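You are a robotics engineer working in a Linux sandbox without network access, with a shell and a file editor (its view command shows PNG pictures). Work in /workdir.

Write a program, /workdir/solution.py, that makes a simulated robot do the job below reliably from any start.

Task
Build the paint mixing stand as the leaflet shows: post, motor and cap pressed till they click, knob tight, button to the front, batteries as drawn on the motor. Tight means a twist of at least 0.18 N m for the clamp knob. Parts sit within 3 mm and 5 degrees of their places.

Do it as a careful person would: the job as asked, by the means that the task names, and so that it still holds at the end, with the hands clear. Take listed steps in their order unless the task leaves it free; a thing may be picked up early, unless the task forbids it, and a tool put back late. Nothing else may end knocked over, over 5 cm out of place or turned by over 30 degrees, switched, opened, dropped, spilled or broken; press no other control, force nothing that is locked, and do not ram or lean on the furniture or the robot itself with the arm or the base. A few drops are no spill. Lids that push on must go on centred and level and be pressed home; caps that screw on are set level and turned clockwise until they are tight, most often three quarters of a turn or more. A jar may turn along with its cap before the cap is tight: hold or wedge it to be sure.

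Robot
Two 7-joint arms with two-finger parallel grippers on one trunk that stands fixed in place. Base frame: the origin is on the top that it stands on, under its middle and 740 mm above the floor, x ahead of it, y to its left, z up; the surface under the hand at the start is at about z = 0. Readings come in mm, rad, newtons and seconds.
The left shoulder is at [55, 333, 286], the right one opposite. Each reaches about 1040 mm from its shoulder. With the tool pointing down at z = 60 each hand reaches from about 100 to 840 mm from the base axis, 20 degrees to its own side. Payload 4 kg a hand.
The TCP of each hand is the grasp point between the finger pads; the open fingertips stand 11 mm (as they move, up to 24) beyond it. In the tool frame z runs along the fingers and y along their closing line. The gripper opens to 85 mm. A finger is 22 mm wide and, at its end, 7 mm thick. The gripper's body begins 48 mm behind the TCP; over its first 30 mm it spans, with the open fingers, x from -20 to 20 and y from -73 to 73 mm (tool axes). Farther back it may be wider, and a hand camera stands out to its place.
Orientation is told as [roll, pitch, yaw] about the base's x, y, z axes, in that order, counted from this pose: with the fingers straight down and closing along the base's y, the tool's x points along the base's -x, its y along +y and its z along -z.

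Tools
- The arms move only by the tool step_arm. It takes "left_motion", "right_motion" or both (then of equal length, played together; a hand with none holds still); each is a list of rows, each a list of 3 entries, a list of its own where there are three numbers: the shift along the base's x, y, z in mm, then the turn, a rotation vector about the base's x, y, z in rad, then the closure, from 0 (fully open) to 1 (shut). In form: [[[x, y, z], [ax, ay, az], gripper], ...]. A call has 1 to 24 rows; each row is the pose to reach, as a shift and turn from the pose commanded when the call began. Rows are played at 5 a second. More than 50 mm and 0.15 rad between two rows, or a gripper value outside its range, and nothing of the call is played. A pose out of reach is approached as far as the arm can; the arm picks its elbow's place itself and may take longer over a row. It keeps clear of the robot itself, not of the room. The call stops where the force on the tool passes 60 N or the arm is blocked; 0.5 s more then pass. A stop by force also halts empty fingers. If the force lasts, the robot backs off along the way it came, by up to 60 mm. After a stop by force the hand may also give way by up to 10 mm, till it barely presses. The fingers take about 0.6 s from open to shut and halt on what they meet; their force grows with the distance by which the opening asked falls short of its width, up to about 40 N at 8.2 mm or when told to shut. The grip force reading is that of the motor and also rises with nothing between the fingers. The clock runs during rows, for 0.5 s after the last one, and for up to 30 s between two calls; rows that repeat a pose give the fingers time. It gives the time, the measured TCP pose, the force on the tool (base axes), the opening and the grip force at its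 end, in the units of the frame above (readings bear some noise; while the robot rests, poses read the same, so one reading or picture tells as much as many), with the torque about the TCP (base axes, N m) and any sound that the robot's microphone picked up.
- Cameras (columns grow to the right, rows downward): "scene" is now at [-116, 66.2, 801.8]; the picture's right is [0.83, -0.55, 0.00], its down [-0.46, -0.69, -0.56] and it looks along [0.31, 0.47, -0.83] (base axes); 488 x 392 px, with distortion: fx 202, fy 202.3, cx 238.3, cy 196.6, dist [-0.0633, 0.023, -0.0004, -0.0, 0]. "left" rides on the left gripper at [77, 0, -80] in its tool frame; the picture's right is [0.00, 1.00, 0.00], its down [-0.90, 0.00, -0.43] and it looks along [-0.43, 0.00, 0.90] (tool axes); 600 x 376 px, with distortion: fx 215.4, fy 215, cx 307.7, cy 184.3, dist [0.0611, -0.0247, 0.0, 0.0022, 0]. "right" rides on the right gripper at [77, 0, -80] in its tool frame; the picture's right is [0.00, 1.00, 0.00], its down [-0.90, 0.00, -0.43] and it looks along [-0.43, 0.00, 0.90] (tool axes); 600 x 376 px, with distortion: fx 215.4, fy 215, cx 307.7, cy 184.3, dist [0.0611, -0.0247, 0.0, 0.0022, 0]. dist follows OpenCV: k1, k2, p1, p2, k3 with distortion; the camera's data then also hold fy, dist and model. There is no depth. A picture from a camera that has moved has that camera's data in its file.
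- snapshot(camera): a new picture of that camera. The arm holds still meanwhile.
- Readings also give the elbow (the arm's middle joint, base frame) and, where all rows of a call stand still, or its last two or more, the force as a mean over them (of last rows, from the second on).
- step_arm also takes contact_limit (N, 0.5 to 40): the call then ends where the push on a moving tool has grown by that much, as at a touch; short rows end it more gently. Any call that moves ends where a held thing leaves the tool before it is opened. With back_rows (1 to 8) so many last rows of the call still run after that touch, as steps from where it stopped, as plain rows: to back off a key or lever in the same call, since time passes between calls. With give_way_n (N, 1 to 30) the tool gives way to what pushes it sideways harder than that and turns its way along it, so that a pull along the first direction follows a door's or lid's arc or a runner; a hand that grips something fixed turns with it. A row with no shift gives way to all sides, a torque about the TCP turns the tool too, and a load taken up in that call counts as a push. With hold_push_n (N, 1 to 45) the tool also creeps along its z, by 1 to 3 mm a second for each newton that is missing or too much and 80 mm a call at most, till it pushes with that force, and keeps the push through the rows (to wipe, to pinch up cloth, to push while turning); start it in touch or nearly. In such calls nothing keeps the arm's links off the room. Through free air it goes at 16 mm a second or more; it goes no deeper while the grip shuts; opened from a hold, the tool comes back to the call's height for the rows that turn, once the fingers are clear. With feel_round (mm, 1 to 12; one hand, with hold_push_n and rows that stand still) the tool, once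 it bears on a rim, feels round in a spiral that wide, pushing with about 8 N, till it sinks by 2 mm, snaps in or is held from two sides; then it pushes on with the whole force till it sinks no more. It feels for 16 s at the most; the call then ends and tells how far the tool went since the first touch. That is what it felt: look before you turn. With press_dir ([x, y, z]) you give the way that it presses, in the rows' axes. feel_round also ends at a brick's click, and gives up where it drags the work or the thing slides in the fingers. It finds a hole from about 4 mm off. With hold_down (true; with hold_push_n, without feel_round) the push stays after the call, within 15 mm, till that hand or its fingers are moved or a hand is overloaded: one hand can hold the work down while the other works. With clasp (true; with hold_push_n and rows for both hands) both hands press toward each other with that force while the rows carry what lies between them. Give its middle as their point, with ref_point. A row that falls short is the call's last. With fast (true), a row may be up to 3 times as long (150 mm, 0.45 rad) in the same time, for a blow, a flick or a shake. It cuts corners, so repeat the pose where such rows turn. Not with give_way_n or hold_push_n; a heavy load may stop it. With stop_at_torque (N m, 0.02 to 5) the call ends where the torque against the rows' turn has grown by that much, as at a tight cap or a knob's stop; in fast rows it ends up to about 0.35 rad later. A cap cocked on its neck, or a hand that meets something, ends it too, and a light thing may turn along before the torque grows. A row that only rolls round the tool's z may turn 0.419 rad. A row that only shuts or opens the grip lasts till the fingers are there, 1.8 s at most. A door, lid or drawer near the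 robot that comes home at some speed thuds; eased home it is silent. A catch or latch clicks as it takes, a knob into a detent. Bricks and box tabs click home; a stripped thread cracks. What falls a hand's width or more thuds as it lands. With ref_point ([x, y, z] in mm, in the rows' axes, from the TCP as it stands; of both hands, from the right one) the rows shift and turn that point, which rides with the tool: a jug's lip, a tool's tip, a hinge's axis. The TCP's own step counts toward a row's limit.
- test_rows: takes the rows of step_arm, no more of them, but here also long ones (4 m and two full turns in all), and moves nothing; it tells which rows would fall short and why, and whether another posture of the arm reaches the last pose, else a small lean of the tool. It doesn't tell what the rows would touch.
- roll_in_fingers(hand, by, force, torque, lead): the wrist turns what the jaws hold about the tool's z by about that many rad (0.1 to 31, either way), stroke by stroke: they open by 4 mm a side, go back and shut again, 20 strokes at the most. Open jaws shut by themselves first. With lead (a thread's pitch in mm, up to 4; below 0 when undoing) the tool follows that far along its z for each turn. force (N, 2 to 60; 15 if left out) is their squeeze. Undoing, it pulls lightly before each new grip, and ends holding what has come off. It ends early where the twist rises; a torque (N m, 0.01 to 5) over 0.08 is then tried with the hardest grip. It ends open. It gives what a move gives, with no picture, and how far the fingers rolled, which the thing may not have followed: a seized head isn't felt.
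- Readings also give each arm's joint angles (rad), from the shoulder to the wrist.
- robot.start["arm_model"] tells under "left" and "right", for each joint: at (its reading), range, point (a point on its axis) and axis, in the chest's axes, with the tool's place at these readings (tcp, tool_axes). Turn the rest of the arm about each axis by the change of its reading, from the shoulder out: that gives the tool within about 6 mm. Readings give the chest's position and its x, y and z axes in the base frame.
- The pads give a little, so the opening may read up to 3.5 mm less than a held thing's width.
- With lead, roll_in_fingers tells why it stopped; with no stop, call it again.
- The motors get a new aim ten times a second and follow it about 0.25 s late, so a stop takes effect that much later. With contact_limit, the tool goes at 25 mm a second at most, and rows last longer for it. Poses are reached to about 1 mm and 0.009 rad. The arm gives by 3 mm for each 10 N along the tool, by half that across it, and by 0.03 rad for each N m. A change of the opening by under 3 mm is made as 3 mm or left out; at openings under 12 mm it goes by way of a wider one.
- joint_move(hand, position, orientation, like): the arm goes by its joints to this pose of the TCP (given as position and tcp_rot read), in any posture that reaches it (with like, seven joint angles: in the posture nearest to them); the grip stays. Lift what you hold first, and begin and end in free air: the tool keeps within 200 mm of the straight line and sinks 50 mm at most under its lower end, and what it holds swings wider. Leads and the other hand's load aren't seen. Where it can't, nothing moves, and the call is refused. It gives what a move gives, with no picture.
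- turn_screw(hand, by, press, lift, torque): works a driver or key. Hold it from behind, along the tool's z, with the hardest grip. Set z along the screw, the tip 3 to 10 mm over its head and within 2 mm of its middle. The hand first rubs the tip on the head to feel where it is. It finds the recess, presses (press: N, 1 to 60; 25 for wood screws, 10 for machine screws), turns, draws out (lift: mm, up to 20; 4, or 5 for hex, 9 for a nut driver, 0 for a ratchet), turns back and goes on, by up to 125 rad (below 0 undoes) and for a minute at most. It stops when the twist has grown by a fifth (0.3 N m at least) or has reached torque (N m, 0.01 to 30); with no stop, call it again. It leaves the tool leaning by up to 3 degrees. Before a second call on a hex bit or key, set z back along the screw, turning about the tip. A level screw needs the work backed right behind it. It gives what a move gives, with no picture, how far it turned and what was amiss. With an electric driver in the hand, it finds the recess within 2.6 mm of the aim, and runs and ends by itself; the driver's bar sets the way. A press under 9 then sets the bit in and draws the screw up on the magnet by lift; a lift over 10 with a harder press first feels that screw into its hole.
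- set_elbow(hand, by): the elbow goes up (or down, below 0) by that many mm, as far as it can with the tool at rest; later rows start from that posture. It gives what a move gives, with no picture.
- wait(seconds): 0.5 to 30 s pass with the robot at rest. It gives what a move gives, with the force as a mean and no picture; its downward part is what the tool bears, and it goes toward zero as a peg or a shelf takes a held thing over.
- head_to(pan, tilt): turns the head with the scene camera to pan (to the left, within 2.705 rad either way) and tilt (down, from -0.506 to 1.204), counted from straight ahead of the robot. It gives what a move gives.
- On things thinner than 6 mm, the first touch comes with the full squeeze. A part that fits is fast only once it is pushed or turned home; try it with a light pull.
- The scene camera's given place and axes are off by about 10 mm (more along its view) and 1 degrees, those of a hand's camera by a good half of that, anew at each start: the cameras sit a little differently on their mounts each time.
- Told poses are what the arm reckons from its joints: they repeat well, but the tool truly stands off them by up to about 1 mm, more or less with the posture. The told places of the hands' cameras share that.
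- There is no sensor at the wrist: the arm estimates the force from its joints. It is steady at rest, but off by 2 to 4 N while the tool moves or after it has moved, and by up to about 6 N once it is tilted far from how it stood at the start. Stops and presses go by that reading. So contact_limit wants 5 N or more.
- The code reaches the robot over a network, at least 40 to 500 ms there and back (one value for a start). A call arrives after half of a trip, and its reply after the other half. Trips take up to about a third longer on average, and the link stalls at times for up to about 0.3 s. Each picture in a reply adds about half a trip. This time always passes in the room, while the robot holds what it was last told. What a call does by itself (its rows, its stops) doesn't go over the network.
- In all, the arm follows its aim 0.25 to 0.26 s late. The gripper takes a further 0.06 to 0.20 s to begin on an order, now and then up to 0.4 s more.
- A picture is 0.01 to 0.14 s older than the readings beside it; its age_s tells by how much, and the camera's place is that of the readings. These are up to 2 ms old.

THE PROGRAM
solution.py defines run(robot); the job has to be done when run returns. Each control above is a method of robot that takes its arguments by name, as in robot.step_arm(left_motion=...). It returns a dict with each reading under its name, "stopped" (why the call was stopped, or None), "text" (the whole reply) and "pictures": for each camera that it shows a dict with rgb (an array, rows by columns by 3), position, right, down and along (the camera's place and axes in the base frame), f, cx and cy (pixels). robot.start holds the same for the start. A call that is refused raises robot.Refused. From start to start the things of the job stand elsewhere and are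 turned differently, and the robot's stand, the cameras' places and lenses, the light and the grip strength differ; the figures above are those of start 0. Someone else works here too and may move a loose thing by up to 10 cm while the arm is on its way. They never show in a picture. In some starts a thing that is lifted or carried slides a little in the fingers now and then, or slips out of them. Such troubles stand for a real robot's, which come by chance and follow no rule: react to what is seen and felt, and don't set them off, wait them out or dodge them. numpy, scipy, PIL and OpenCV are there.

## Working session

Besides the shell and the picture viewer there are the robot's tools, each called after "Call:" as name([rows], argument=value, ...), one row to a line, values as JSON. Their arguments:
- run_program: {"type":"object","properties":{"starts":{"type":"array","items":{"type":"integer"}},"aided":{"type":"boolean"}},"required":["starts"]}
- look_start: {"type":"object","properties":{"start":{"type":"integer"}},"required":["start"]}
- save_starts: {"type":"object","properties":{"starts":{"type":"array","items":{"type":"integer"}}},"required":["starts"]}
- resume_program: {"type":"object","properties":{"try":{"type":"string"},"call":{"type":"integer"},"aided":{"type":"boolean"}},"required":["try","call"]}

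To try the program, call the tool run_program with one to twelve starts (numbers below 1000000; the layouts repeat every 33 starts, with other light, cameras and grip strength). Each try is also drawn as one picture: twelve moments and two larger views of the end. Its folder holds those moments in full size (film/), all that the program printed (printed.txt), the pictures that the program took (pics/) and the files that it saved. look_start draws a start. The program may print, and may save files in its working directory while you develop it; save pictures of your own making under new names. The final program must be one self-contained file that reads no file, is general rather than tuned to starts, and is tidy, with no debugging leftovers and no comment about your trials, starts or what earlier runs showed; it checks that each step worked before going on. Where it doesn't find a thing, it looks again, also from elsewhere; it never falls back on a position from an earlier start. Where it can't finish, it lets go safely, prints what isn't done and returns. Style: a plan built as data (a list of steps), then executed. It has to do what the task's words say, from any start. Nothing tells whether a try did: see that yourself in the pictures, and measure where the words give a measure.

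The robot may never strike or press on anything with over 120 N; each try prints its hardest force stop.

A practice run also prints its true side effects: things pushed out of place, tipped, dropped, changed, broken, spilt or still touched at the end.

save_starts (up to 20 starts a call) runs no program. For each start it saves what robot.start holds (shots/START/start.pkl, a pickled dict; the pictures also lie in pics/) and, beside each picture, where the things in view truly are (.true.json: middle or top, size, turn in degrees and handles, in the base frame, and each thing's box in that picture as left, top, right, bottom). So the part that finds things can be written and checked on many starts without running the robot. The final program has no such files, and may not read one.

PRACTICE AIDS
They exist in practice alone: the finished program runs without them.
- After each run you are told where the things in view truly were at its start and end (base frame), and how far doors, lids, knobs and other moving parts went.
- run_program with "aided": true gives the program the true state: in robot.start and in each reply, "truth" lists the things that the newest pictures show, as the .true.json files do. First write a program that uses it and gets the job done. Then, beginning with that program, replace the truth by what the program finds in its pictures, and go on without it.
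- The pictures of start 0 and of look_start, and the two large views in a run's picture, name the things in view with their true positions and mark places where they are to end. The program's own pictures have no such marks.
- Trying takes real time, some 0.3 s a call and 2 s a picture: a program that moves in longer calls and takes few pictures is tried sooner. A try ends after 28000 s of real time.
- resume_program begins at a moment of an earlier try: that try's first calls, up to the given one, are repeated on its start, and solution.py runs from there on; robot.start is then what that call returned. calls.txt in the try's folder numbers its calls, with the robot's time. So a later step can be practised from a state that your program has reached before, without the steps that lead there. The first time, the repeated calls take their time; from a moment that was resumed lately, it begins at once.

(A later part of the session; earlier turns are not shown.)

```bash
cd /workdir; cat src/e_kin.py src/f_world.py src/g_hand.py
```

```text
# ----------------------------------------------------------------------------
# The arms' kinematics
# ----------------------------------------------------------------------------

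class Chain:
    """One arm's joints, for many postures at a time."""

    def __init__(self, model, chest):
        self.at = np.array(model['at'], float)
        self.low, self.high = np.array(model['range'], float).T
        self.points = apply(chest, model['point'])
        self.axes = unit(np.array(model['axis'], float)) @ chest[:3, :3].T
        axes = Rotation.from_matrix(np.array(model['tool_axes'], float).T).as_matrix()
        self.tool = chest @ pose(model['tcp'], axes)
        self.cross = np.array([np.cross(np.eye(3), axis) for axis in self.axes])
        self.shoulder = self.points[1]

    def forward(self, q):
        """The tool's poses, and each joint's point and axis."""
        R, t = np.tile(np.eye(3), (len(q), 1, 1)), np.zeros((len(q), 3))
        points, axes = [], []
        for angle, point, axis, K in zip((q - self.at).T, self.points, self.axes, self.cross):
            points.append(R @ point + t)
            axes.append(R @ axis)
            R = R @ (np.eye(3) + np.sin(angle)[:, None, None] * K + (1 - np.cos(angle))[:, None, None] * (K @ K))
            t = points[-1] - R @ point
        T = np.tile(np.eye(4), (len(q), 1, 1))
        T[:, :3, :3], T[:, :3, 3] = R @ self.tool[:3, :3], R @ self.tool[:3, 3] + t
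        return T, np.stack(points, 1), np.stack(axes, 1)

    def solve(self, goals, q, rounds=4):
        """The postures nearest to q that reach the goals, and whether they do."""
        for k in range(rounds + 1):
            T, points, axes = self.forward(q)
            twist = Rotation.from_matrix(goals[:, :3, :3] @ T[:, :3, :3].transpose(0, 2, 1)).as_rotvec()
            error = np.c_[(goals[:, :3, 3] - T[:, :3, 3]) / 300, twist]
            if k == rounds:
                return q, np.linalg.norm(error, axis=1) < 6e-3
            J = np.concatenate([np.cross(axes, T[:, None, :3, 3] - points) / 300, axes], 2)
            step = (J @ np.linalg.solve(J.transpose(0, 2, 1) @ J + 2e-4 * np.eye(6), error[..., None]))[..., 0]
            q = q + step / np.maximum(1, np.abs(step).max(1, keepdims=True) / 0.5)

    def postures(self, goals):
        """Elbow-up postures that reach the goals, and whether they do."""
        wrist = wrist_of(goals) - self.shoulder
        upper, fore = (np.linalg.norm(self.points[k + 2] - self.points[k]) for k in (1, 3))
        far = np.linalg.norm(wrist, axis=1)
        q = np.zeros((len(goals), 7))
        q[:, 3] = np.arccos(np.clip((far ** 2 - upper ** 2 - fore ** 2) / (2 * upper * fore), -0.99, 0.99))
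        q[:, 1] = np.arccos(wrist[:, 2] / far) - np.arctan2(fore * np.sin(q[:, 3]), upper + fore * np.cos(q[:, 3]))
        q[:, 0] = np.arctan2(wrist[:, 1], wrist[:, 0]) * np.sign(self.axes[0][2])
        _, _, axes = self.forward(q)
        forearm = axes[:, 4] * np.sign(self.axes[6] @ self.tool[:3, 2])
        q[:, 5] = np.arccos(np.clip(np.einsum('ij,ij->i', forearm, goals[:, :3, 2]), -1, 1))
        q[:, 4] = angle_about(axes[:, 4], axes[:, 5], np.cross(forearm, goals[:, :3, 2]))
        T, _, axes = self.forward(q)
        q[:, 6] = angle_about(axes[:, 6], T[:, :3, 0], goals[:, :3, 0])
        q, reached = self.solve(goals, q)
        q[:, 6] = (q[:, 6] + math.pi) % (2 * math.pi) - math.pi
        return q, reached

    def slack(self, q):
        """How far each posture is from its nearest joint stop, or from a stretched elbow or wrist."""
        room = np.minimum(q - self.low, self.high - q)
        room[:, 3] = np.minimum(3 * room[:, 3], q[:, 3] - 0.3)
        room[:, 5] = 2 * np.minimum(room[:, 5], q[:, 5])
        room[:, 6] *= 0.8
        return room.min(1)

    def links(self, q):
        """Centres of spheres that cover the upper arm and the forearm."""
        _, points, _ = self.forward(q)
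        shoulder, elbow, wrist = (points[:, [k]] for k in (1, 3, 5))
        share = np.linspace(0, 1, 7)[1:, None]
        return np.concatenate([shoulder + share * (elbow - shoulder), elbow + share * (wrist - elbow)], 1)

    def spheres(self, q, with_hand=True):
        """Rows of centre and radius that cover the arm in one posture."""
        links = self.links(q[None])[0]
        hand = apply(self.forward(q[None])[0][0], HAND_SPHERES[:, :3])
        arm = np.c_[links, np.full(len(links), LINK_RADIUS)]
        return np.r_[arm, np.c_[hand, HAND_SPHERES[:, 3]]] if with_hand else arm


def wrist_of(tools):
    return tools[..., :3, 3] - tools[..., :3, 2] * WRIST_BEHIND


def angle_about(axis, a, b):
    return np.arctan2(np.einsum('ij,ij->i', axis, np.cross(a, b)), np.einsum('ij,ij->i', a, b))


def tool_pose(position, yaw=0.0, pitch=0.0, roll=0.0):
    return shift(*position) @ turn(Z, yaw) @ turn(Y, pitch) @ turn(X, roll) @ pose(axes=TOOL_DOWN)
# ----------------------------------------------------------------------------
# What stands on the table
# ----------------------------------------------------------------------------

CELL = 10.0
GRID_LOW, GRID_HIGH = np.array([-80.0, -520.0]), np.array([720.0, 800.0])
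TALLEST = 275.0


@dataclass(eq=False)
class Thing:
    kind: Kind
    pose: np.ndarray
    fitted: bool = False

    @property
    def middle(self):
        return apply(self.pose, self.kind.middle)


class Clutter:
    """All that is not part of the kit, as a height over each cell of the table."""

    def __init__(self, heights, bare):
        self.heights, self.bare = heights, bare
        levels = (np.arange(45) + 0.5) * CELL
        filled = levels < heights[..., None]
        away = ndimage.distance_transform_edt(~filled) - 0.5 if filled.any() else np.full(filled.shape, 99.0)
        self.field = (away * CELL).astype(np.float32)

    @staticmethod
    def cells():
        lines = [np.arange(low + CELL / 2, high, CELL) for low, high in zip(GRID_LOW, GRID_HIGH)]
        return np.stack(np.meshgrid(*lines, indexing='ij'), -1)

    @classmethod
    def unknown(cls):
        shape = cls.cells().shape[:2]
        return cls(np.full(shape, TALLEST), np.zeros(shape, bool))

    def distance(self, points):
        index = (points - np.r_[GRID_LOW, 0]) / CELL - 0.5
        above = np.maximum(points[:, 2] - CELL * self.field.shape[2], 0)
        return ndimage.map_coordinates(self.field, index.T, order=1, mode='nearest') + above


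@dataclass
class World:
    things: list
    clutter: Clutter
    spheres: np.ndarray = field(default_factory=lambda: np.zeros((0, 4)))

    def without(self, *gone):
        return World([thing for thing in self.things if thing not in gone], self.clutter, self.spheres)

    def plus(self, *more):
        return World(self.things + list(more), self.clutter, self.spheres)

    def among(self, spheres):
        return World(self.things, self.clutter, spheres)

    def distance(self, points, enough, trunk=TRUNK + SHOULDERS):
        """How far points are from everything, exact up to enough; the table's height is known best."""
        least = np.minimum(self.clutter.distance(points), 2.5 * points[:, 2])
        bodies = [(thing.middle, thing.kind.radius, thing.pose, thing.kind.solids) for thing in self.things]
        bodies += [(solid.pose[:3, 3], np.linalg.norm(solid.half), np.eye(4), [solid]) for solid in trunk]
        square = np.einsum('ij,ij->i', points, points)
        for middle, radius, T, solids in bodies:
            near = np.flatnonzero(square - 2 * points @ middle + middle @ middle < (radius + enough) ** 2)
            if len(near):
                least[near] = np.minimum(least[near], distance_to(solids, apply(inverse(T), points[near])))
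        for *middle, radius in self.spheres:
            away = np.sqrt(np.maximum(square - 2 * points @ middle + np.dot(middle, middle), 0))
            least = np.minimum(least, away - radius)
        return least

    def free_spots(self, count):
        """Places on the bare table that lie farthest from all things, and apart from each other."""
        cells = Clutter.cells()
        room = ndimage.distance_transform_edt(self.clutter.bare) * CELL
        points = np.c_[cells.reshape(-1, 2), np.zeros(room.size)]
        for thing in self.things:
            outline = apply(thing.pose, thing.kind.skin)[::3, :2]
            room = np.minimum(room, cKDTree(outline).query(points[:, :2])[0].reshape(room.shape))
        room = np.minimum(room, distance_to(TRUNK, points + 20 * Z).reshape(room.shape) - 25)
        merit = np.where(room > 38, np.minimum(room, 85) - 0.12 * np.abs(cells[..., 0] - 290), -np.inf)
        merit[(cells[..., 0] < 130) | (cells[..., 0] > 480) | (cells[..., 1] < -220)] = -np.inf
        spots = []
        while len(spots) < count and np.isfinite(merit.max()):
            best = np.unravel_index(np.argmax(merit), merit.shape)
            spots.append(cells[best])
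            merit[np.linalg.norm(cells - cells[best], axis=-1) < 70] = -np.inf
        return spots
# ----------------------------------------------------------------------------
# Moving a hand
# ----------------------------------------------------------------------------

ROW_MM, ROW_DEGREES, CALL_ROWS = 44.0, 7.8, 22


class Setback(Exception):
    """Something went wrong that another attempt may put right."""


def expect_free(stopped):
    if stopped:
        raise Setback(f'a move was stopped: {stopped}')


class Link:
    """The robot, with its newest readings and the number of clicks heard so far."""

    def __init__(self, robot):
        self.robot, self.readings, self.clicks = robot, dict(robot.start), 0

    def call(self, control, **arguments):
        try:
            reply = getattr(self.robot, control)(**arguments)
        except self.robot.Refused as refusal:
            raise Setback(f'{control} was refused: {refusal}') from refusal
        self.readings.update(reply)
        self.clicks += any(line.startswith('heard') and ('snap' in line or 'click' in line)
                           for line in reply['text'].splitlines())
        return reply


def line(A, B):
    mm, degrees = gap(A, B)
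    return np.array([blend(A, B, t) for t in np.linspace(0, 1, 2 + int(max(mm / 15, degrees / 4)))])


def paced(leg, pace):
    """Runs of rows along a leg of poses; each run starts and ends gently and fits into one call."""
    steps = np.array([gap(A, B) for A, B in zip(leg, leg[1:])]).reshape(-1, 2) / [ROW_MM, ROW_DEGREES] / pace
    along = np.r_[0, np.cumsum(steps.max(1))]
    if along[-1] < 1e-3:
        return []
    runs = math.ceil(along[-1] / (CALL_ROWS - 2))
    rows = np.arange(math.ceil(along[-1] / runs + 1.6))
    speed = np.minimum(np.minimum(rows + 1, len(rows) - rows) / 2.5, 1)
    marks = (np.arange(runs)[:, None] + np.cumsum(speed) / speed.sum()) * along[-1] / runs
    index = np.minimum(np.interp(marks, along, np.arange(len(leg))), len(leg) - 1 - 1e-9)
    return [[blend(leg[int(i)], leg[int(i) + 1], i % 1) for i in run] for run in index]


@dataclass
class Load:
    """A thing in the fingers: its pose in the tool frame as last measured and as expected, and where it came from."""
    thing: Thing
    grasp: np.ndarray
    expected: np.ndarray
    origin: np.ndarray
    carry: 'Carry'


class Hand:
    def __init__(self, link, side):
        self.link, self.side = link, side
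        chest = pose(link.readings['chest position'], np.array(link.readings['chest axes'], float).T)
        self.chain = Chain(link.readings['arm_model'][side], chest)
        self.aim, self.asked = self.tool, min(self.opening, FULL_OPENING)
        self.load = None

    def read(self, name):
        return np.array(self.link.readings[f'{self.side}_{name}'], float)

    @property
    def tool(self):
        return pose(self.read('position'), Rotation.from_euler('xyz', self.read('tcp_rot')).as_matrix() @ TOOL_DOWN)

    @property
    def joints(self):
        return self.read('joint angles')

    @property
    def opening(self):
        return float(self.read('width'))

    @property
    def holding(self):
        return self.opening > self.asked + 1

    def command(self, control, **arguments):
        """A control that moves this hand in a way of its own."""
        reply = self.link.call(control, hand=self.side, **arguments)
        self.aim = self.tool
        return reply

    def play(self, poses, **options):
        """One call through the poses. Returns why it stopped early, or None."""
        closure = 1 - self.asked / FULL_OPENING
        rows = [[(T[:3, 3] - self.aim[:3, 3]).tolist(), rotation_between(self.aim, T).tolist(), closure] for T in poses]
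        stopped = self.link.call('step_arm', **{f'{self.side}_motion': rows}, **options)['stopped']
        astray = stopped or 'hold_push_n' in options or gap(poses[-1], self.tool)[0] > 2.5
        self.aim = self.tool if astray else blend(poses[-1], self.tool, 0.3)
        return stopped

    def follow(self, legs, pace=1.0, **options):
        """Goes along the legs. Returns why it stopped early, or None."""
        calls = [[]]
        for run in (run for leg in legs for run in paced(leg, pace)):
            if len(calls[-1]) + len(run) > CALL_ROWS:
                calls.append([])
            calls[-1] += run
        for poses in filter(None, calls):
            stopped = self.play(poses, **options)
            if stopped:
                return stopped
        return None

    def go(self, goal, pace=1.0, **options):
        return self.follow([line(self.aim, goal)], pace, **options)

    def stay(self, rows=2, **options):
        return self.play([self.aim] * rows, **options)

    def press(self, force, rows, **options):
        """Pushes straight down for a while."""
        return self.stay(rows, hold_push_n=force, press_dir=[0.0, 0.0, -1.0], **options)

    def open_to(self, opening):
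        opening = float(np.clip(opening, 0, FULL_OPENING))
        if abs(opening - self.asked) > 1:
            self.asked = opening
            self.stay()
```

```bash
cd /workdir; cat src/h_plan.py src/k_eyes.py
```

```text
# ----------------------------------------------------------------------------
# Planning: paths, places to look from, grips
# ----------------------------------------------------------------------------

LEAST_SLACK, LEAST_ROOM = 0.1, 1.5
APPROACHES = ((7.0, False), (7.0, True), (4.0, False), (4.0, True))
EXTRA_CARRY = 0.6
STAND_OFF = 75.0
LEVELS, OVERHEAD = (0, 120, 200, 260, 330, 400, 470), 200
ASIDES = ((0, 0), (70, 0), (-70, 0), (0, 70), (0, -70), (60, 60), (60, -60))
PARKING = {'left': (150, 690, 390), 'right': (320, -600, 390)}


@dataclass
class Hold:
    """A pose of the tool at a part, with the opening to come or go with and the pose to come from or go to."""
    tool: np.ndarray
    opening: float
    stand_off: np.ndarray


@dataclass
class Carry:
    """One hand's way with a part, from picking it up to putting it down."""
    hand: Hand
    grip: Grip
    pick: Hold
    place: Hold
    merit: float

    @property
    def goal(self):
        return self.place.tool @ inverse(self.grip.tool)


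def raised(T, height):
    return shift(z=height) @ T


def stand_off(tool, upward, distance):
    return raised(tool, distance) if upward else tool @ shift(z=-distance)


def height_to_clear(world, kind, T):
    """How far a part at pose T has to rise to be clear of what it stands in or among."""
    heights = np.arange(30, 181, 10)
    room = kind.cloud.clearance(np.array([raised(T, h) for h in heights]), world.distance, 15)
    return float(heights[np.argmax(room >= min(12, room.max()))])


class Reach:
    """What one hand can do in a world, the other hand being parked or in the posture given."""

    def __init__(self, hand, other, world, posture=None):
        self.hand, self.chain = hand, hand.chain
        self.world = world.among(other.chain.spheres(parked(other) if posture is None else posture))

    def slack(self, tools):
        q, reached = self.chain.postures(tools)
        return q, np.where(reached, self.chain.slack(q), -1.0)

    def room(self, tools, q, opening, load=None, enough=12.0):
        """The least clearance of the gripper, the arm and the load (a kind and its grasp) at each tool pose."""
        least = gripper_cloud(round(min(opening, FULL_OPENING))).clearance(tools, self.world.distance, enough)
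        links = self.chain.links(q)
        away = self.world.distance(links[:, 2:].reshape(-1, 3), LINK_RADIUS + enough, TRUNK)
        least = np.minimum(least, away.reshape(len(q), -1).min(1) - LINK_RADIUS)
        hand = HAND_SPHERES[:, :3] @ tools[:, :3, :3].transpose(0, 2, 1) + tools[:, None, :3, 3]
        own = np.linalg.norm(hand[:, :, None] - links[:, None, :5], axis=-1) - HAND_SPHERES[:, 3:] - LINK_RADIUS
        least = np.minimum(least, own.min((1, 2)) + 10)
        if load:
            least = np.minimum(least, load[0].cloud.clearance(tools @ load[1], self.world.distance, enough))
        return least

    def rise(self, start, level, aside):
        """Poses from start, after a step aside, up to a level as far as the arm can; a stretched arm draws in."""
        step = line(start, shift(*aside) @ start) if any(aside) else start[None]
        tools = np.array([raised(step[-1], h) for h in np.arange(0, max(level - start[2, 3], 0) + 1, 15)])
        wrist = wrist_of(tools) - self.chain.shoulder
        reach = max(np.linalg.norm(wrist[0]), 690)
        allowed = np.sqrt(np.maximum(reach ** 2 - wrist[:, 2] ** 2, 0)) / np.linalg.norm(wrist[:, :2], axis=1)
        tools[:, :2, 3] -= wrist[:, :2] * np.maximum(1 - allowed, 0)[:, None]
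        tools = np.concatenate([step[:-1], tools])
        q, slack = self.slack(tools)
        fine = (slack >= min(slack[0], 0.15) - 0.03) & (np.abs(q - q[0]).max(1) < 2)
        count = max(int(np.cumprod(fine).sum()), 1)
        return tools[:count], q[:count]

    def way_up(self, start, level, opening, load, asides):
        """The rise from start that ends with the most room, or None if each would touch something."""
        best, best_room = None, -np.inf
        for aside in asides:
            tools, q = self.rise(start, level, aside)
            room = self.room(tools, q, opening, load, 25)
            if room.min() >= min(room[0], 6) - 2 and room[-1] > best_room + 3:
                best, best_room = (tools, q), room[-1]
            if best_room > 21:
                break
        return best

    def swings(self, A, B, qa, qb, level):
        """Ways from A to B by turning the joints evenly: straight, or by a high posture halfway."""
        halfway = (qa + qb) / 2
        halfway[1:6] = 0.15, 0, 1.45, 0, 1.54
        for corners in ([qa, qb], [qa, halfway, qb]):
            q = np.concatenate([np.linspace(a, b, 2 + int(np.abs(a - b).max() / 0.05))[k > 0:]
                                for k, (a, b) in enumerate(zip(corners, corners[1:]))])
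            tools = self.chain.forward(q)[0]
            tools[0], tools[-1] = A, B
            if level:
                tools = kept_level(tools)
                q, slack = self.slack(tools)
                if slack[1:-1].min(initial=1) < 0.05 or np.abs(np.diff(q, axis=0)).max() > 1:
                    continue
            yield tools, q

    def path(self, start, goal, opening, load=None, wrist=None):
        """Legs of poses that lead from start to goal clear of everything, or None.

        An empty hand goes over the tops of all loose things where it can, as they may have been moved."""
        lowest = 0 if load or gap(start, goal)[0] < 40 else OVERHEAD
        best, best_room = None, 8.0
        tried = set()
        for asides, level in itertools.product((ASIDES[:1], ASIDES), sorted(LEVELS, key=lambda level: level < lowest)):
            if best and asides is ASIDES:
                break
            ways = [self.way_up(end, level, opening, load, asides) for end in (start, goal)]
            if None in ways:
                continue
            (up, qu), (down, qd) = ways
            if (up.tobytes(), down.tobytes()) in tried:
                continue
            tried.add((up.tobytes(), down.tobytes()))
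            if wrist is not None:
                qu[:, 6] += np.rint((wrist - qu[0, 6]) / (2 * math.pi)) * 2 * math.pi
            for swing, q in self.swings(up[-1], down[-1], qu[-1], qd[-1], load and load[0].level):
                room = self.room(swing, q, opening, load, 25).min()
                if room > best_room + 3:
                    best, best_room = [up, swing, down[::-1]], room
                if best_room > 21:
                    return best
        return best

    def rate(self, kind, T, tools, widths):
        """How good each tool pose is for taking or leaving a part at T, and the best of the APPROACHES to it."""
        lift = height_to_clear(self.world, kind, T)
        merit, approach = np.full(len(tools), -np.inf), np.zeros(len(tools), int)
        slack, q = np.ones(len(tools)), np.zeros((len(tools), 7))

        def reachable(stage, at):
            there, here = self.slack(stage[at])
            return np.where(np.abs(there - q[at]).max(1) < 2, here, -1)

        def narrowed(at, room, stages, opening):
            for stage in stages:
                if len(at):
                    room[at] = np.minimum(room[at], self.room(stage[at], q[at], opening))
                    at = at[room[at] > LEAST_ROOM]
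            return at

        at = np.flatnonzero(tools[:, 2, 2] < 0.1)
        if len(at):
            q[at], slack[at] = self.slack(tools[at])
        for width in np.unique(widths[at]):
            room = np.full(len(tools), 12.0)
            stages = [tools, raised(tools, lift / 2), raised(tools, lift)]
            fine = narrowed(at[(widths[at] == width) & (slack[at] > LEAST_SLACK)], room, stages, width)
            if len(fine):
                slack[fine] = np.minimum(slack[fine], reachable(stages[-1], fine))
            for k, (finger_gap, upward) in enumerate(APPROACHES):
                stages = [stand_off(tools, upward, distance) for distance in (0, 15, 40, STAND_OFF)]
                wide, free = width + 2 * finger_gap, np.minimum(room, finger_gap + 3)
                left = fine[(slack[fine] > LEAST_SLACK) & (merit[fine] < 2.3)]
                if upward:
                    left = left[tools[left, 2, 2] > -0.99]
                    for stage in stages[1:]:
                        left = left[gripper_cloud(round(wide)).clearance(
                            inverse(T) @ stage[left], lambda points, _: distance_to(kind.solids, points), 2) > 1]
                left = narrowed(left, free, stages, wide)
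                if len(left):
                    least = np.minimum(slack[left], reachable(stages[-1], left))
                    value = (4 - 6 / (free[left] + 1) - 0.2 / (np.maximum(least, 0) + 0.05)
                             - 1.6 * np.abs(1 + tools[left, 2, 2]) ** 0.7 - 0.3 * upward)
                    better = (value > merit[left]) & (least > LEAST_SLACK)
                    merit[left[better]], approach[left[better]] = value[better], k
        return merit, approach


def vantages(point, distance):
    """Poses of the tool whose camera has a point in the clear part of its picture."""
    tools = np.array([tool_pose((0, 0, 0), yaw, pitch) for yaw in range(0, 360, 30) for pitch in (-28, -14, 0, 18)])
    cameras = tools @ CAMERA_MOUNT
    sights = unit(cameras[:, :3, 2] - 0.25 * cameras[:, :3, 1])
    tools[:, :3, 3] = point - distance * sights - cameras[:, :3, 3]
    return tools, sights


def kept_level(tools):
    """The same path of the wrist, the tool only turning about the vertical."""
    turned = tools[:, :3, :3] @ tools[0, :3, :3].T
    yaw = np.unwrap(np.arctan2(turned[:, 1, 0] - turned[:, 0, 1], turned[:, 0, 0] + turned[:, 1, 1]))
    level = np.array([turn(Z, math.degrees(a)) @ tools[0] for a in yaw])
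    rest = rotation_between(level[-1], tools[-1])
    level = np.array([nudge(np.r_[0, 0, 0, rest * t]) @ T for t, T in zip(np.linspace(0, 1, len(level)), level)])
    level[:, :3, 3] = wrist_of(tools) + level[:, :3, 2] * WRIST_BEHIND
    return level


def parked(hand):
    """The posture in which a hand waits, its wrist rolled as it is now."""
    q = hand.chain.postures(tool_pose(PARKING[hand.side], 90)[None])[0][0]
    q[6] = np.clip(hand.joints[6], -2.4, 2.4)
    return q


class Stop:
    """A part at rest in a world, and how well each hand and grip could hold it there."""

    def __init__(self, reaches, kind, T, wanted):
        self.reaches, self.kind, self.pose = reaches, kind, T
        self.tools = T @ kind.spins @ np.array([grip.tool for grip in kind.grips])[:, None]
        self.merit = np.full((len(reaches),) + self.tools.shape[:2], -np.inf)
        self.approach = np.zeros(self.merit.shape, int)
        widths = np.array([grip.width for grip in kind.grips])
        for k, (reach, mine) in enumerate(zip(reaches, np.broadcast_to(wanted, self.merit.shape[:2]))):
            if mine.any():
                rated = reach.rate(kind, T, self.tools[mine].reshape(-1, 4, 4), np.repeat(widths[mine], kind.symmetry))
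                self.merit[k, mine], self.approach[k, mine] = (a.reshape(-1, kind.symmetry) for a in rated)
        self.best = self.merit.max(2)

    def holds(self, hand, grip, count=2):
        merit = self.merit[hand, grip]
        for spin in np.argsort(-merit)[:min(count, np.isfinite(merit).sum())]:
            finger_gap, upward = APPROACHES[self.approach[hand, grip, spin]]
            tool = self.tools[grip, spin]
            yield Hold(tool, self.kind.grips[grip].width + 2 * finger_gap, stand_off(tool, upward, STAND_OFF))

    def links(self, other):
        """The merit of a carry from here to the other stop, for each hand and grip."""
        costs = [grip.cost for grip in self.kind.grips]
        return 0.8 * np.minimum(self.best, other.best) + 0.2 * np.maximum(self.best, other.best) - costs

    def carry_to(self, other):
        """The best carry to the other stop for which there is a path, or None."""
        merits = self.links(other)
        for index in np.argsort(-merits.ravel())[:min(3, np.isfinite(merits).sum())]:
            hand, k = np.unravel_index(index, merits.shape)
            reach, grip = other.reaches[hand], self.kind.grips[k]
            heights = [height_to_clear(stop.reaches[hand].world, self.kind, stop.pose) for stop in (self, other)]
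            for pick, place in itertools.product(self.holds(hand, k), other.holds(hand, k)):
                if reach.path(raised(pick.tool, heights[0]), raised(place.tool, heights[1]),
                              grip.width, (self.kind, inverse(grip.tool))):
                    return Carry(reach.hand, grip, pick, place, merits[hand, k])
        return None


def reaches_in(hands, world):
    return [Reach(hand, other, world) for hand, other in (hands, hands[::-1])]


def ease_of_taking(hands, world, thing):
    return Stop(reaches_in(hands, world.without(thing)), thing.kind, thing.pose, True).best.max()


def plan_carries(hands, world, thing, target, later=None, shunned=()):
    """The carries that bring a thing to its target, by way of free spots where it must; [] if there is no way.

    With later, a world to come, the thing is only put down where it can be fetched from in that world."""
    kind = thing.kind
    now, then = (reaches_in(hands, each.without(thing)) for each in (world, later or world))
    source = Stop(now, kind, thing.pose, [[(hand, grip) not in shunned for grip in kind.grips] for hand in hands])
    goal = Stop(then, kind, target, [grip.fits for grip in kind.grips])
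    direct = None if later else source.carry_to(goal)
    ceiling = min(source.best.max(), goal.best.max())
    if not np.isfinite(ceiling) or (direct and direct.merit > ceiling - EXTRA_CARRY):
        return [direct] if direct else []

    def stops(reaches, rests, wanted):
        return [Stop(reaches, kind, shift(*spot) @ turn(Z, yaw) @ rest, wanted) for spot in spots for rest in rests
                for yaw in range(0, 360 // kind.symmetry if abs(rest[2, 2]) > 0.99 else 360, 30)]

    def merit(a, b):
        return a.links(b).max()

    def best_of(ways):
        scored = [(min(merits) + 0.1 * np.mean(merits) - EXTRA_CARRY * (len(merits) - 1), way) for merits, way in ways]
        for score, way in sorted(scored, key=lambda item: -item[0])[:8]:
            carries = np.isfinite(score) and [a.carry_to(b) for a, b in way]
            if carries and all(carries):
                return score, carries
        return -np.inf, []

    spots = world.plus(*(later.things if later else ())).free_spots(8)
    firm = [rest for rest in kind.rests if abs(rest[2, 2] - target[2, 2]) < 0.1]
    lasts = [(stop, merit(stop, goal)) for stop in stops(then, firm, np.isfinite(goal.best))]
    lasts = [(Stop(now, kind, stop.pose, True), stop, value) for stop, value in lasts if np.isfinite(value)]
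    found = [(1.1 * direct.merit, [direct]) if direct else (-np.inf, []),
             best_of([([merit(source, a), last], [(source, a), (b, goal)]) for a, b, last in lasts])]
    if max(score for score, _ in found) < min(ceiling, 2.5) - 2 * EXTRA_CARRY:
        rest = max(kind.rests, key=lambda rest: rest[2, :3] @ thing.pose[2, :3])
        firsts = [(stop, merit(source, stop)) for stop in stops(now, [rest], True)]
        found.append(best_of([([first, merit(stop, a), last], [(source, stop), (stop, a), (b, goal)])
                              for stop, first in firsts if np.isfinite(first) for a, b, last in lasts]))
    return max(found, key=lambda item: item[0])[1]
# ----------------------------------------------------------------------------
# The hands' cameras
# ----------------------------------------------------------------------------

MOUNT_SIGMA = (6, 6, 6, 0.7, 0.7, 0.7)
POSTURE_SIGMA = (0.35, 0.35, 0.35, 0.05, 0.05, 0.05)


class Eyes:
    def __init__(self, link, hands):
        self.link, self.hands = link, hands
        self.mounts = {hand.side: np.eye(4) for hand in hands}
        self.margin, self.tables = 8.0, {}

    def snap(self, hand):
        picture = self.link.call('snapshot', camera=hand.side)['pictures'][hand.side]
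        spheres = np.concatenate([each.chain.spheres(each.joints, each is not hand) for each in self.hands])
        return self.develop(View(picture, hand.side, hand.tool, hand.opening, spheres))

    def develop(self, view):
        view.mount(self.mounts[view.side], self.margin)
        if view.side in self.tables:
            sort_paints(view, self.tables[view.side])
        return view

    def learn_table(self, views):
        """Learns the colour in which each camera shows the table."""
        for side in {view.side for view in views}:
            self.tables[side] = table_tone([view for view in views if view.side == side])
        for view in views:
            self.develop(view)

    def calibrate(self, views, things):
        """Finds how the cameras sit on their mounts, together with the places of the things."""
        errors = {side: Unknown(np.eye(4), MOUNT_SIGMA) for side in self.mounts}
        places = {thing: place_of(thing, on_table(5, 4)) for thing in things}
        sightings = []
        for view in views:
            shake = Unknown(np.eye(4), POSTURE_SIGMA)
            sightings += [Sighting(view, thing.kind.shape, place, screens(view, thing, things), (errors[view.side], shake))
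                          for thing, place in places.items() if view.project(thing.middle)[1]]
        adjust(sightings, (12, 8, 5, 3, 2, 2))
        for thing, place in places.items():
            thing.pose = flattened(place.pose, thing.pose)
        self.mounts, self.margin = {side: self.mounts[side] @ errors[side].pose for side in errors}, 1.5
        for view in views:
            self.develop(view)
```

```bash
cd /workdir; cat src/m_bench.py src/n_fitting.py
```

```text
# ----------------------------------------------------------------------------
# At the bench: getting about, keeping track of things, carrying them
# ----------------------------------------------------------------------------

KIT = [BASE, HOLDER, ARM, MOTOR, BEAKER, POST, CAP, KNOB, WHISK, BATTERY, BATTERY]
SWEEP = {'right': [(515, -150, 180), (515, 70, 180), (300, -130, 90), (150, -50, 180), (230, -130, 0), (230, 110, 0)],
         'left': [(100, 560, 270), (130, 580, 200), (515, 540, 180), (515, 300, 180), (170, 130, 200), (330, 380, 90),
                  (330, 300, 270), (230, 560, 330)]}
SWEEP_HEIGHT, SWEEP_TURNS = 320, (0, 35, -35)
SEARCH_RANGE = 220.0
GRASP_SIGMA, SLIP_SIGMA = (1.5, 0.4, 0.8, 0.4, 3, 0.8), (6, 0.6, 6, 0.8, 12, 1.5)
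LEAST_SUPPORT = 0.36


class Bench:
    def __init__(self, robot):
        self.link = Link(robot)
        self.hands = [Hand(self.link, 'left'), Hand(self.link, 'right')]
        self.eyes = Eyes(self.link, self.hands)
        self.world = World([], Clutter.unknown())
        self.astray = []
        self.alarms = collections.Counter()

    # Getting about

    def other(self, hand):
        return self.hands[1 - self.hands.index(hand)]

    def reach(self, hand):
        return Reach(hand, self.other(hand), self.world.without(hand.load and hand.load.thing))

    def park(self, hand):
        goal = hand.chain.forward(parked(hand)[None])[0][0]
        if gap(hand.tool, goal)[0] > 30:
            other = self.other(hand)
            self.go_by(Reach(hand, other, self.world, other.joints), goal, FULL_OPENING)

    def travel(self, hand, goal, opening=None):
        self.park(self.other(hand))
        self.go_by(self.reach(hand), goal, hand.asked if opening is None else opening)

    def go_by(self, reach, goal, opening):
        hand = reach.hand
        load = hand.load and (hand.load.thing.kind, hand.load.grasp)
        widest = max(opening, hand.opening)
        self.straighten(reach, widest, load)
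        legs = reach.path(hand.aim, goal, widest, load, hand.joints[6])
        if legs is None:
            raise Setback(f'the {hand.side} hand has no clear path')
        pace = 0.5 if load and load[0].level else 1.0
        if opening != hand.asked:
            expect_free(hand.follow(legs[:1], pace))
            hand.asked, legs = opening, legs[1:]
        expect_free(hand.follow(legs, pace))
        self.straighten(reach, widest, load)
        if gap(hand.tool, goal)[0] > 3 or gap(hand.tool, goal)[1] > 1.5:
            expect_free(hand.go(goal, 0.5))
        if gap(hand.tool, goal)[0] > 8:
            raise Setback(f'the {hand.side} hand fell short')

    @staticmethod
    def straighten(reach, opening, load):
        """Brings the arm back into its usual posture where it has drifted from it and there is room to."""
        hand = reach.hand
        q = hand.chain.postures(hand.aim[None])[0][0]
        if abs(hand.joints[2]) < 0.45 or hand.chain.slack(q[None])[0] < 0 or (load and load[0].level):
            return
        way = np.linspace(hand.joints, q, 16)
        if reach.room(hand.chain.forward(way)[0], way, opening, load, 30).min() > 25:
            turned = Rotation.from_matrix(hand.aim[:3, :3] @ TOOL_DOWN).as_euler('xyz')
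            with contextlib.suppress(Setback):
                hand.command('joint_move', position=hand.aim[:3, 3].tolist(), orientation=turned.tolist(), like=q.tolist())

    # Looking

    def look_at(self, hand, point, distance, earlier=(), along=np.zeros(3)):
        """A picture of a point, from a side unlike those of the earlier views and along a wanted way; or None."""
        tools, sights = vantages(point, distance)
        reach = self.reach(hand)
        q, slack = reach.slack(tools)
        merit = np.where((slack > 0.2) & (reach.room(tools, q, FULL_OPENING, enough=25) > 20), 0.0, -np.inf)
        merit += 4 * sights @ along - 0.08 * np.abs(q - hand.joints).max(1)
        for view in earlier:
            merit -= 0.25 / (0.1 + np.linalg.norm(sights - unit(point - view.camera[:3, 3]), axis=1))
            merit -= 0.3 * np.maximum(tools[:, :3, 1] @ view.camera[:3, 0], 0)
        for k in np.argsort(-merit)[:min(3, np.isfinite(merit).sum())]:
            if reach.path(hand.aim, tools[k], FULL_OPENING, None, hand.joints[6]):
                self.travel(hand, tools[k], FULL_OPENING)
                return self.eyes.snap(hand)
        return None

    def looks(self, point, distance, count, hands=None, along=np.zeros(3)):
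        """Takes up to so many pictures of a point, one after the other, with the nearer hand where it can."""
        views = []
        for hand in hands or sorted(self.hands, key=lambda hand: np.linalg.norm(hand.tool[:3, 3] - point)):
            while len(views) < count and (view := self.look_at(hand, point, distance, views, along)):
                views.append(view)
                yield view

    def sweep(self, turned):
        """Pictures of the whole table from high above."""
        views = []
        for hand in self.hands[::-1]:
            for x, y, yaw in SWEEP[hand.side]:
                with contextlib.suppress(Setback):
                    self.travel(hand, tool_pose((x, y, SWEEP_HEIGHT), yaw + turned), FULL_OPENING)
                    views.append(self.eyes.snap(hand))
        return views

    # Keeping track

    @property
    def base(self):
        return next((thing for thing in self.world.things if thing.kind is BASE), None)

    def missing(self):
        present = collections.Counter(thing.kind for thing in self.world.things)
        return list((collections.Counter(KIT) - present).elements())

    def survey(self):
        """Finds the kit and all that stands round it, and calibrates the cameras on it."""
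        things = self.world.things = []
        for turned in SWEEP_TURNS:
            views = self.sweep(turned)
            if len({view.side for view in views}) < len(self.hands):
                continue
            self.eyes.learn_table(views)
            if not self.base:
                find([BASE], views, things, (100, -300), (500, 640))
                if not self.base:
                    continue
                self.base.fitted = True
                self.eyes.calibrate(views, things)
                find([LEAFLET], views, things, self.base.middle[:2] + (0, -400), self.base.middle[:2] + (450, 400))
            find(self.missing(), views, things, GRID_LOW, GRID_HIGH)
            self.eyes.calibrate(views, things)
            self.world.clutter = carve(views, things)
            if not self.missing():
                break
        if not self.base:
            raise Setback('the base is not to be seen')
        for hand in self.hands:
            with contextlib.suppress(Setback):
                views += self.looks(self.base.middle, 270, 3, [hand])
        self.eyes.calibrate(views, things)

    def lose(self, thing, why):
        """Notes that a thing has to be looked for; what is fitted is looked for by its base."""
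        self.alarms[thing.kind] += 1
        self.astray.append(self.base if thing.fitted else thing)
        raise Setback(why)

    def search(self, hints):
        """Looks again for all that is astray: round where it was, then all over the table."""
        while self.astray:
            thing = self.astray[0]
            views = list(self.looks(np.r_[thing.middle[:2], min(thing.middle[2], 60)], 360, 4))
            del self.astray[0]
            self.review(views, thing, hints)
        for turned in SWEEP_TURNS:
            if self.missing():
                views = self.sweep(turned)
                find(self.missing(), views, self.world.things, GRID_LOW, GRID_HIGH, hints)
                self.world.clutter = carve(views, self.world.things)

    def review(self, views, sought, hints):
        """Finds the sought thing in fresh views, and with it any other that they show to have moved."""
        things, centre = self.world.things, sought.middle[:2]
        low, high = centre - SEARCH_RANGE, centre + SEARCH_RANGE
        gone = [thing for thing in things if not thing.fitted and thing.kind in KIT
                and (thing is sought or bareness(thing, views, things) > 0.3)]
        things[:] = [thing for thing in things if thing not in gone]
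        if sought is self.base:
            loose = [thing for thing in things if not thing.fitted]
            found = identify(BASE, [sought.pose] + Census(views, low, high).guesses(BASE, loose, 4), views, loose)
            move = found.pose @ inverse(sought.pose) if found else np.eye(4)
            for thing in things:
                thing.pose = move @ thing.pose if thing.fitted else thing.pose
        find(self.missing(), views, things, low, high, gone + hints)

    def confirm(self, thing, view):
        """Measures a thing anew in a view; it is lost if it is not there."""
        things = self.world.things
        near, support, count = measure(thing, [view], things, on_table(1.5, 2), (5, 3, 2, 2))
        far, rival, _ = measure(thing, [view], things, on_table(8, 10), (20, 13, 8, 5, 3, 2))
        if count > 4:
            if rival > support + 0.12:
                near, support = far, rival
            moved = np.linalg.norm(apply(near, thing.kind.middle) - thing.middle)
            thing.pose = near
            if moved > 8 or support < LEAST_SUPPORT / (1 + self.alarms[thing.kind] / 2):
                self.lose(thing, f'the {thing.kind.name} is not where it was')

    def watch(self, view):
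        """Makes sure that no loose thing has left the place where a view should show it."""
        held = [hand.load.thing for hand in self.hands if hand.load]
        for thing in self.world.without(*held).things:
            if thing.kind in KIT and (thing is self.base or not thing.fitted) and self.alarms[thing.kind] < 2:
                if bareness(thing, [view], self.world.things) > 0.55:
                    self.lose(thing, f'the {thing.kind.name} has been moved')

    def weigh_up(self, hand):
        """Takes a picture and measures in it how the load lies in the fingers."""
        view, load = self.eyes.snap(hand), hand.load
        thing, things = load.thing, self.world.things
        thing.pose = view.tool @ load.grasp
        if not hand.holding:
            raise Setback(f'the {thing.kind.name} has slipped out')
        load.grasp, support = measure_held(thing, load.expected, view, things, GRASP_SIGMA, (6, 4, 2.5, 2))
        slid, rival = measure_held(thing, load.expected, view, things, SLIP_SIGMA, (24, 16, 10, 6, 4, 2.5, 2))
        if rival > support + 0.08:
            load.grasp = load.expected = slid
        thing.pose = view.tool @ load.grasp
        if max(support, rival) < 0.25 or abs(hand.opening - load.carry.grip.width) > 4:
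            raise Setback(f'the {thing.kind.name} is not held as it should be')
        return view

    # Carrying

    def take(self, carry, thing):
        hand, grip = carry.hand, carry.grip
        thing.pose = carry.pick.tool @ inverse(grip.tool)
        way_in = inverse(carry.pick.tool) @ carry.pick.stand_off
        self.travel(hand, carry.pick.stand_off, carry.pick.opening)
        try:
            for share in (0.4, 0.0):
                view = self.eyes.snap(hand)
                self.watch(view)
                self.confirm(thing, view)
                if hand.go(thing.pose @ grip.tool @ blend(np.eye(4), way_in, share), contact_limit=9):
                    self.lose(thing, f'the hand met something on its way to the {thing.kind.name}')
            hand.open_to(grip.width - thing.kind.squeeze)
            if abs(hand.opening - grip.width) > 4 or not hand.holding:
                self.lose(thing, f'the grip on the {thing.kind.name} reads {hand.opening:.1f} mm')
        except Setback:
            hand.open_to(carry.pick.opening)
            hand.go(carry.pick.stand_off, 0.5)
            raise
        height = height_to_clear(self.world.without(thing), thing.kind, thing.pose)
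        hand.load = Load(thing, inverse(grip.tool), inverse(grip.tool), thing.pose, carry)
        expect_free(hand.go(raised(hand.aim, height), 0.5))
        self.weigh_up(hand)

    def bring_over(self, hand, goal):
        thing = hand.load.thing
        height = height_to_clear(self.world.without(thing), thing.kind, goal)
        self.travel(hand, raised(goal, height) @ inverse(hand.load.grasp))

    def release(self, hand, hold):
        hand.load = None
        hand.open_to(hold.opening)
        expect_free(hand.go(hand.aim @ inverse(hold.tool) @ hold.stand_off, 0.6))

    def put_down(self, hand, goal, hold, checks=True):
        """Stands or lays the load at a goal, feeling for what is to bear it."""
        load = hand.load
        self.bring_over(hand, goal)
        with contextlib.nullcontext() if checks else contextlib.suppress(Setback):
            self.watch(self.weigh_up(hand))
        if hand.go(raised(goal, 6) @ inverse(load.grasp), 0.5, contact_limit=8) is None:
            hand.go(raised(goal, -1.5) @ inverse(load.grasp), 0.04, contact_limit=5)
        if not hand.holding:
            raise Setback(f'the {load.thing.kind.name} has slipped out')
        if (hand.tool @ load.grasp)[2, 3] > goal[2, 3] + 8 and checks:
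            hand.go(raised(hand.aim, 25), 0.4)
            raise Setback(f'something is in the way of the {load.thing.kind.name}')
        load.thing.pose = goal
        self.release(hand, hold)
        self.confirm(load.thing, self.eyes.snap(hand))

    def empty_hands(self):
        """Puts back what a hand still holds, and notes where what it has lost may lie."""
        for hand in self.hands:
            load = hand.load
            if load and hand.holding:
                self.put_down(hand, load.origin, load.carry.pick, checks=False)
            elif load:
                hand.load, load.thing.pose = None, hand.tool @ load.grasp
                self.world.things.remove(load.thing)
                self.astray.append(load.thing)
                hand.open_to(load.carry.pick.opening)
# ----------------------------------------------------------------------------
# Fitting a held part
# ----------------------------------------------------------------------------

PECKS = [(0, 0), (0, 0)] + sorted(((0.55 * i, 0.55 * j) for i in range(-2, 3) for j in range(-2, 3) if i or j),
                                  key=lambda aside: math.hypot(*aside))
PUSHES = (8, 15, 25, 35, 45)
KNOB_TWIST, KNOB_PITCH = 0.33, 1.0


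class Fitting:
    """The load of a hand on its way into its seat on a parent."""

    def __init__(self, bench, hand, step, parent, goal):
        self.bench, self.hand, self.load, self.step, self.parent = bench, hand, hand.load, step, parent
        self.seat = inverse(parent.pose) @ goal
        self.clicks = bench.link.clicks

    @property
    def goal(self):
        return self.parent.pose @ self.seat

    @property
    def proud(self):
        """How far the part stands over its seat."""
        return (self.hand.tool @ self.load.grasp)[2, 3] - self.goal[2, 3]

    @property
    def clicked(self):
        return self.bench.link.clicks > self.clicks

    def tool_at(self, height, aside=(0, 0)):
        return raised(self.goal @ shift(*aside), height) @ inverse(self.load.grasp)

    def look(self):
        self.bench.confirm(self.parent, self.bench.weigh_up(self.hand))

    def hold_on(self):
        if not self.hand.holding:
            raise Setback(f'the {self.step.name} has slipped out')

    def approach(self):
        self.bench.bring_over(self.hand, self.goal)
        for height in (35, 6):
            expect_free(self.hand.go(self.tool_at(self.step.entry + height), 0.5))
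            self.look()
        self.clicks = self.bench.link.clicks

    def enter(self):
        """Lowers the part till its seat guides it; where it meets a rim, it feels round or pecks for the way in."""
        hand, step = self.hand, self.step
        rim = step.entry
        for k, aside in enumerate(PECKS):
            expect_free(hand.go(self.tool_at(rim + 3, aside), 0.2))
            if k in (1, 10):
                self.look()
                expect_free(hand.go(self.tool_at(rim + 2.5, aside), 0.2))
            for height, pace in ((min(rim, step.guided) - 1, 0.05), (-1.5, 0.07)):
                if hand.go(self.tool_at(height, aside), pace, contact_limit=6):
                    break
            self.hold_on()
            if self.proud > step.guided and step.feel:
                hand.press(12, 5, feel_round=3)
                self.hold_on()
            if self.proud <= step.guided or self.clicked:
                return
            rim = self.proud
            if step.feel and k > 3:
                break
        raise Setback(f'the {step.name} does not find its way in')

    def press(self):
        """Pushes the part down to its seat, no harder than it takes."""
        for force in (force for force in PUSHES if force <= self.step.push):
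            if self.proud > 1.2:
                self.hand.press(force, 8)
                self.hold_on()
        if self.proud > 2.8:
            raise Setback(f'the {self.step.name} stays {self.proud:.1f} mm over its seat')

    def click(self):
        """Pushes the part harder and harder till it is heard to snap in."""
        for force in PUSHES[1:]:
            if not self.clicked and self.proud > -4:
                self.hand.press(force, 10)
                self.hold_on()
        if not self.clicked:
            raise Setback(f'the {self.step.name} does not click')

    def tighten(self):
        """Screws the part down till its twist is reached."""
        hand = self.hand
        hand.press(5, 8)
        self.hold_on()
        for _ in range(12):
            reply = hand.command('roll_in_fingers', by=8, force=20, torque=KNOB_TWIST, lead=KNOB_PITCH)
            hand.load, hand.asked = None, hand.opening
            if 'torque asked' in (reply['stopped'] or ''):
                return
            spin = turn(Z, math.degrees(rotation_between(self.tool_at(0), hand.tool)[2]))
            hand.go(raised(self.goal @ spin, max(self.proud, 0)) @ self.load.carry.grip.tool, 0.2)
        raise Setback(f'the {self.step.name} does not get tight')

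    def back_out(self):
        """Lifts a part that could not be fitted clear of its seat."""
        if self.hand.load and self.hand.holding:
            self.hand.go(raised(self.hand.aim, max(self.step.entry + 25 - self.proud, 0)), 0.2)
```

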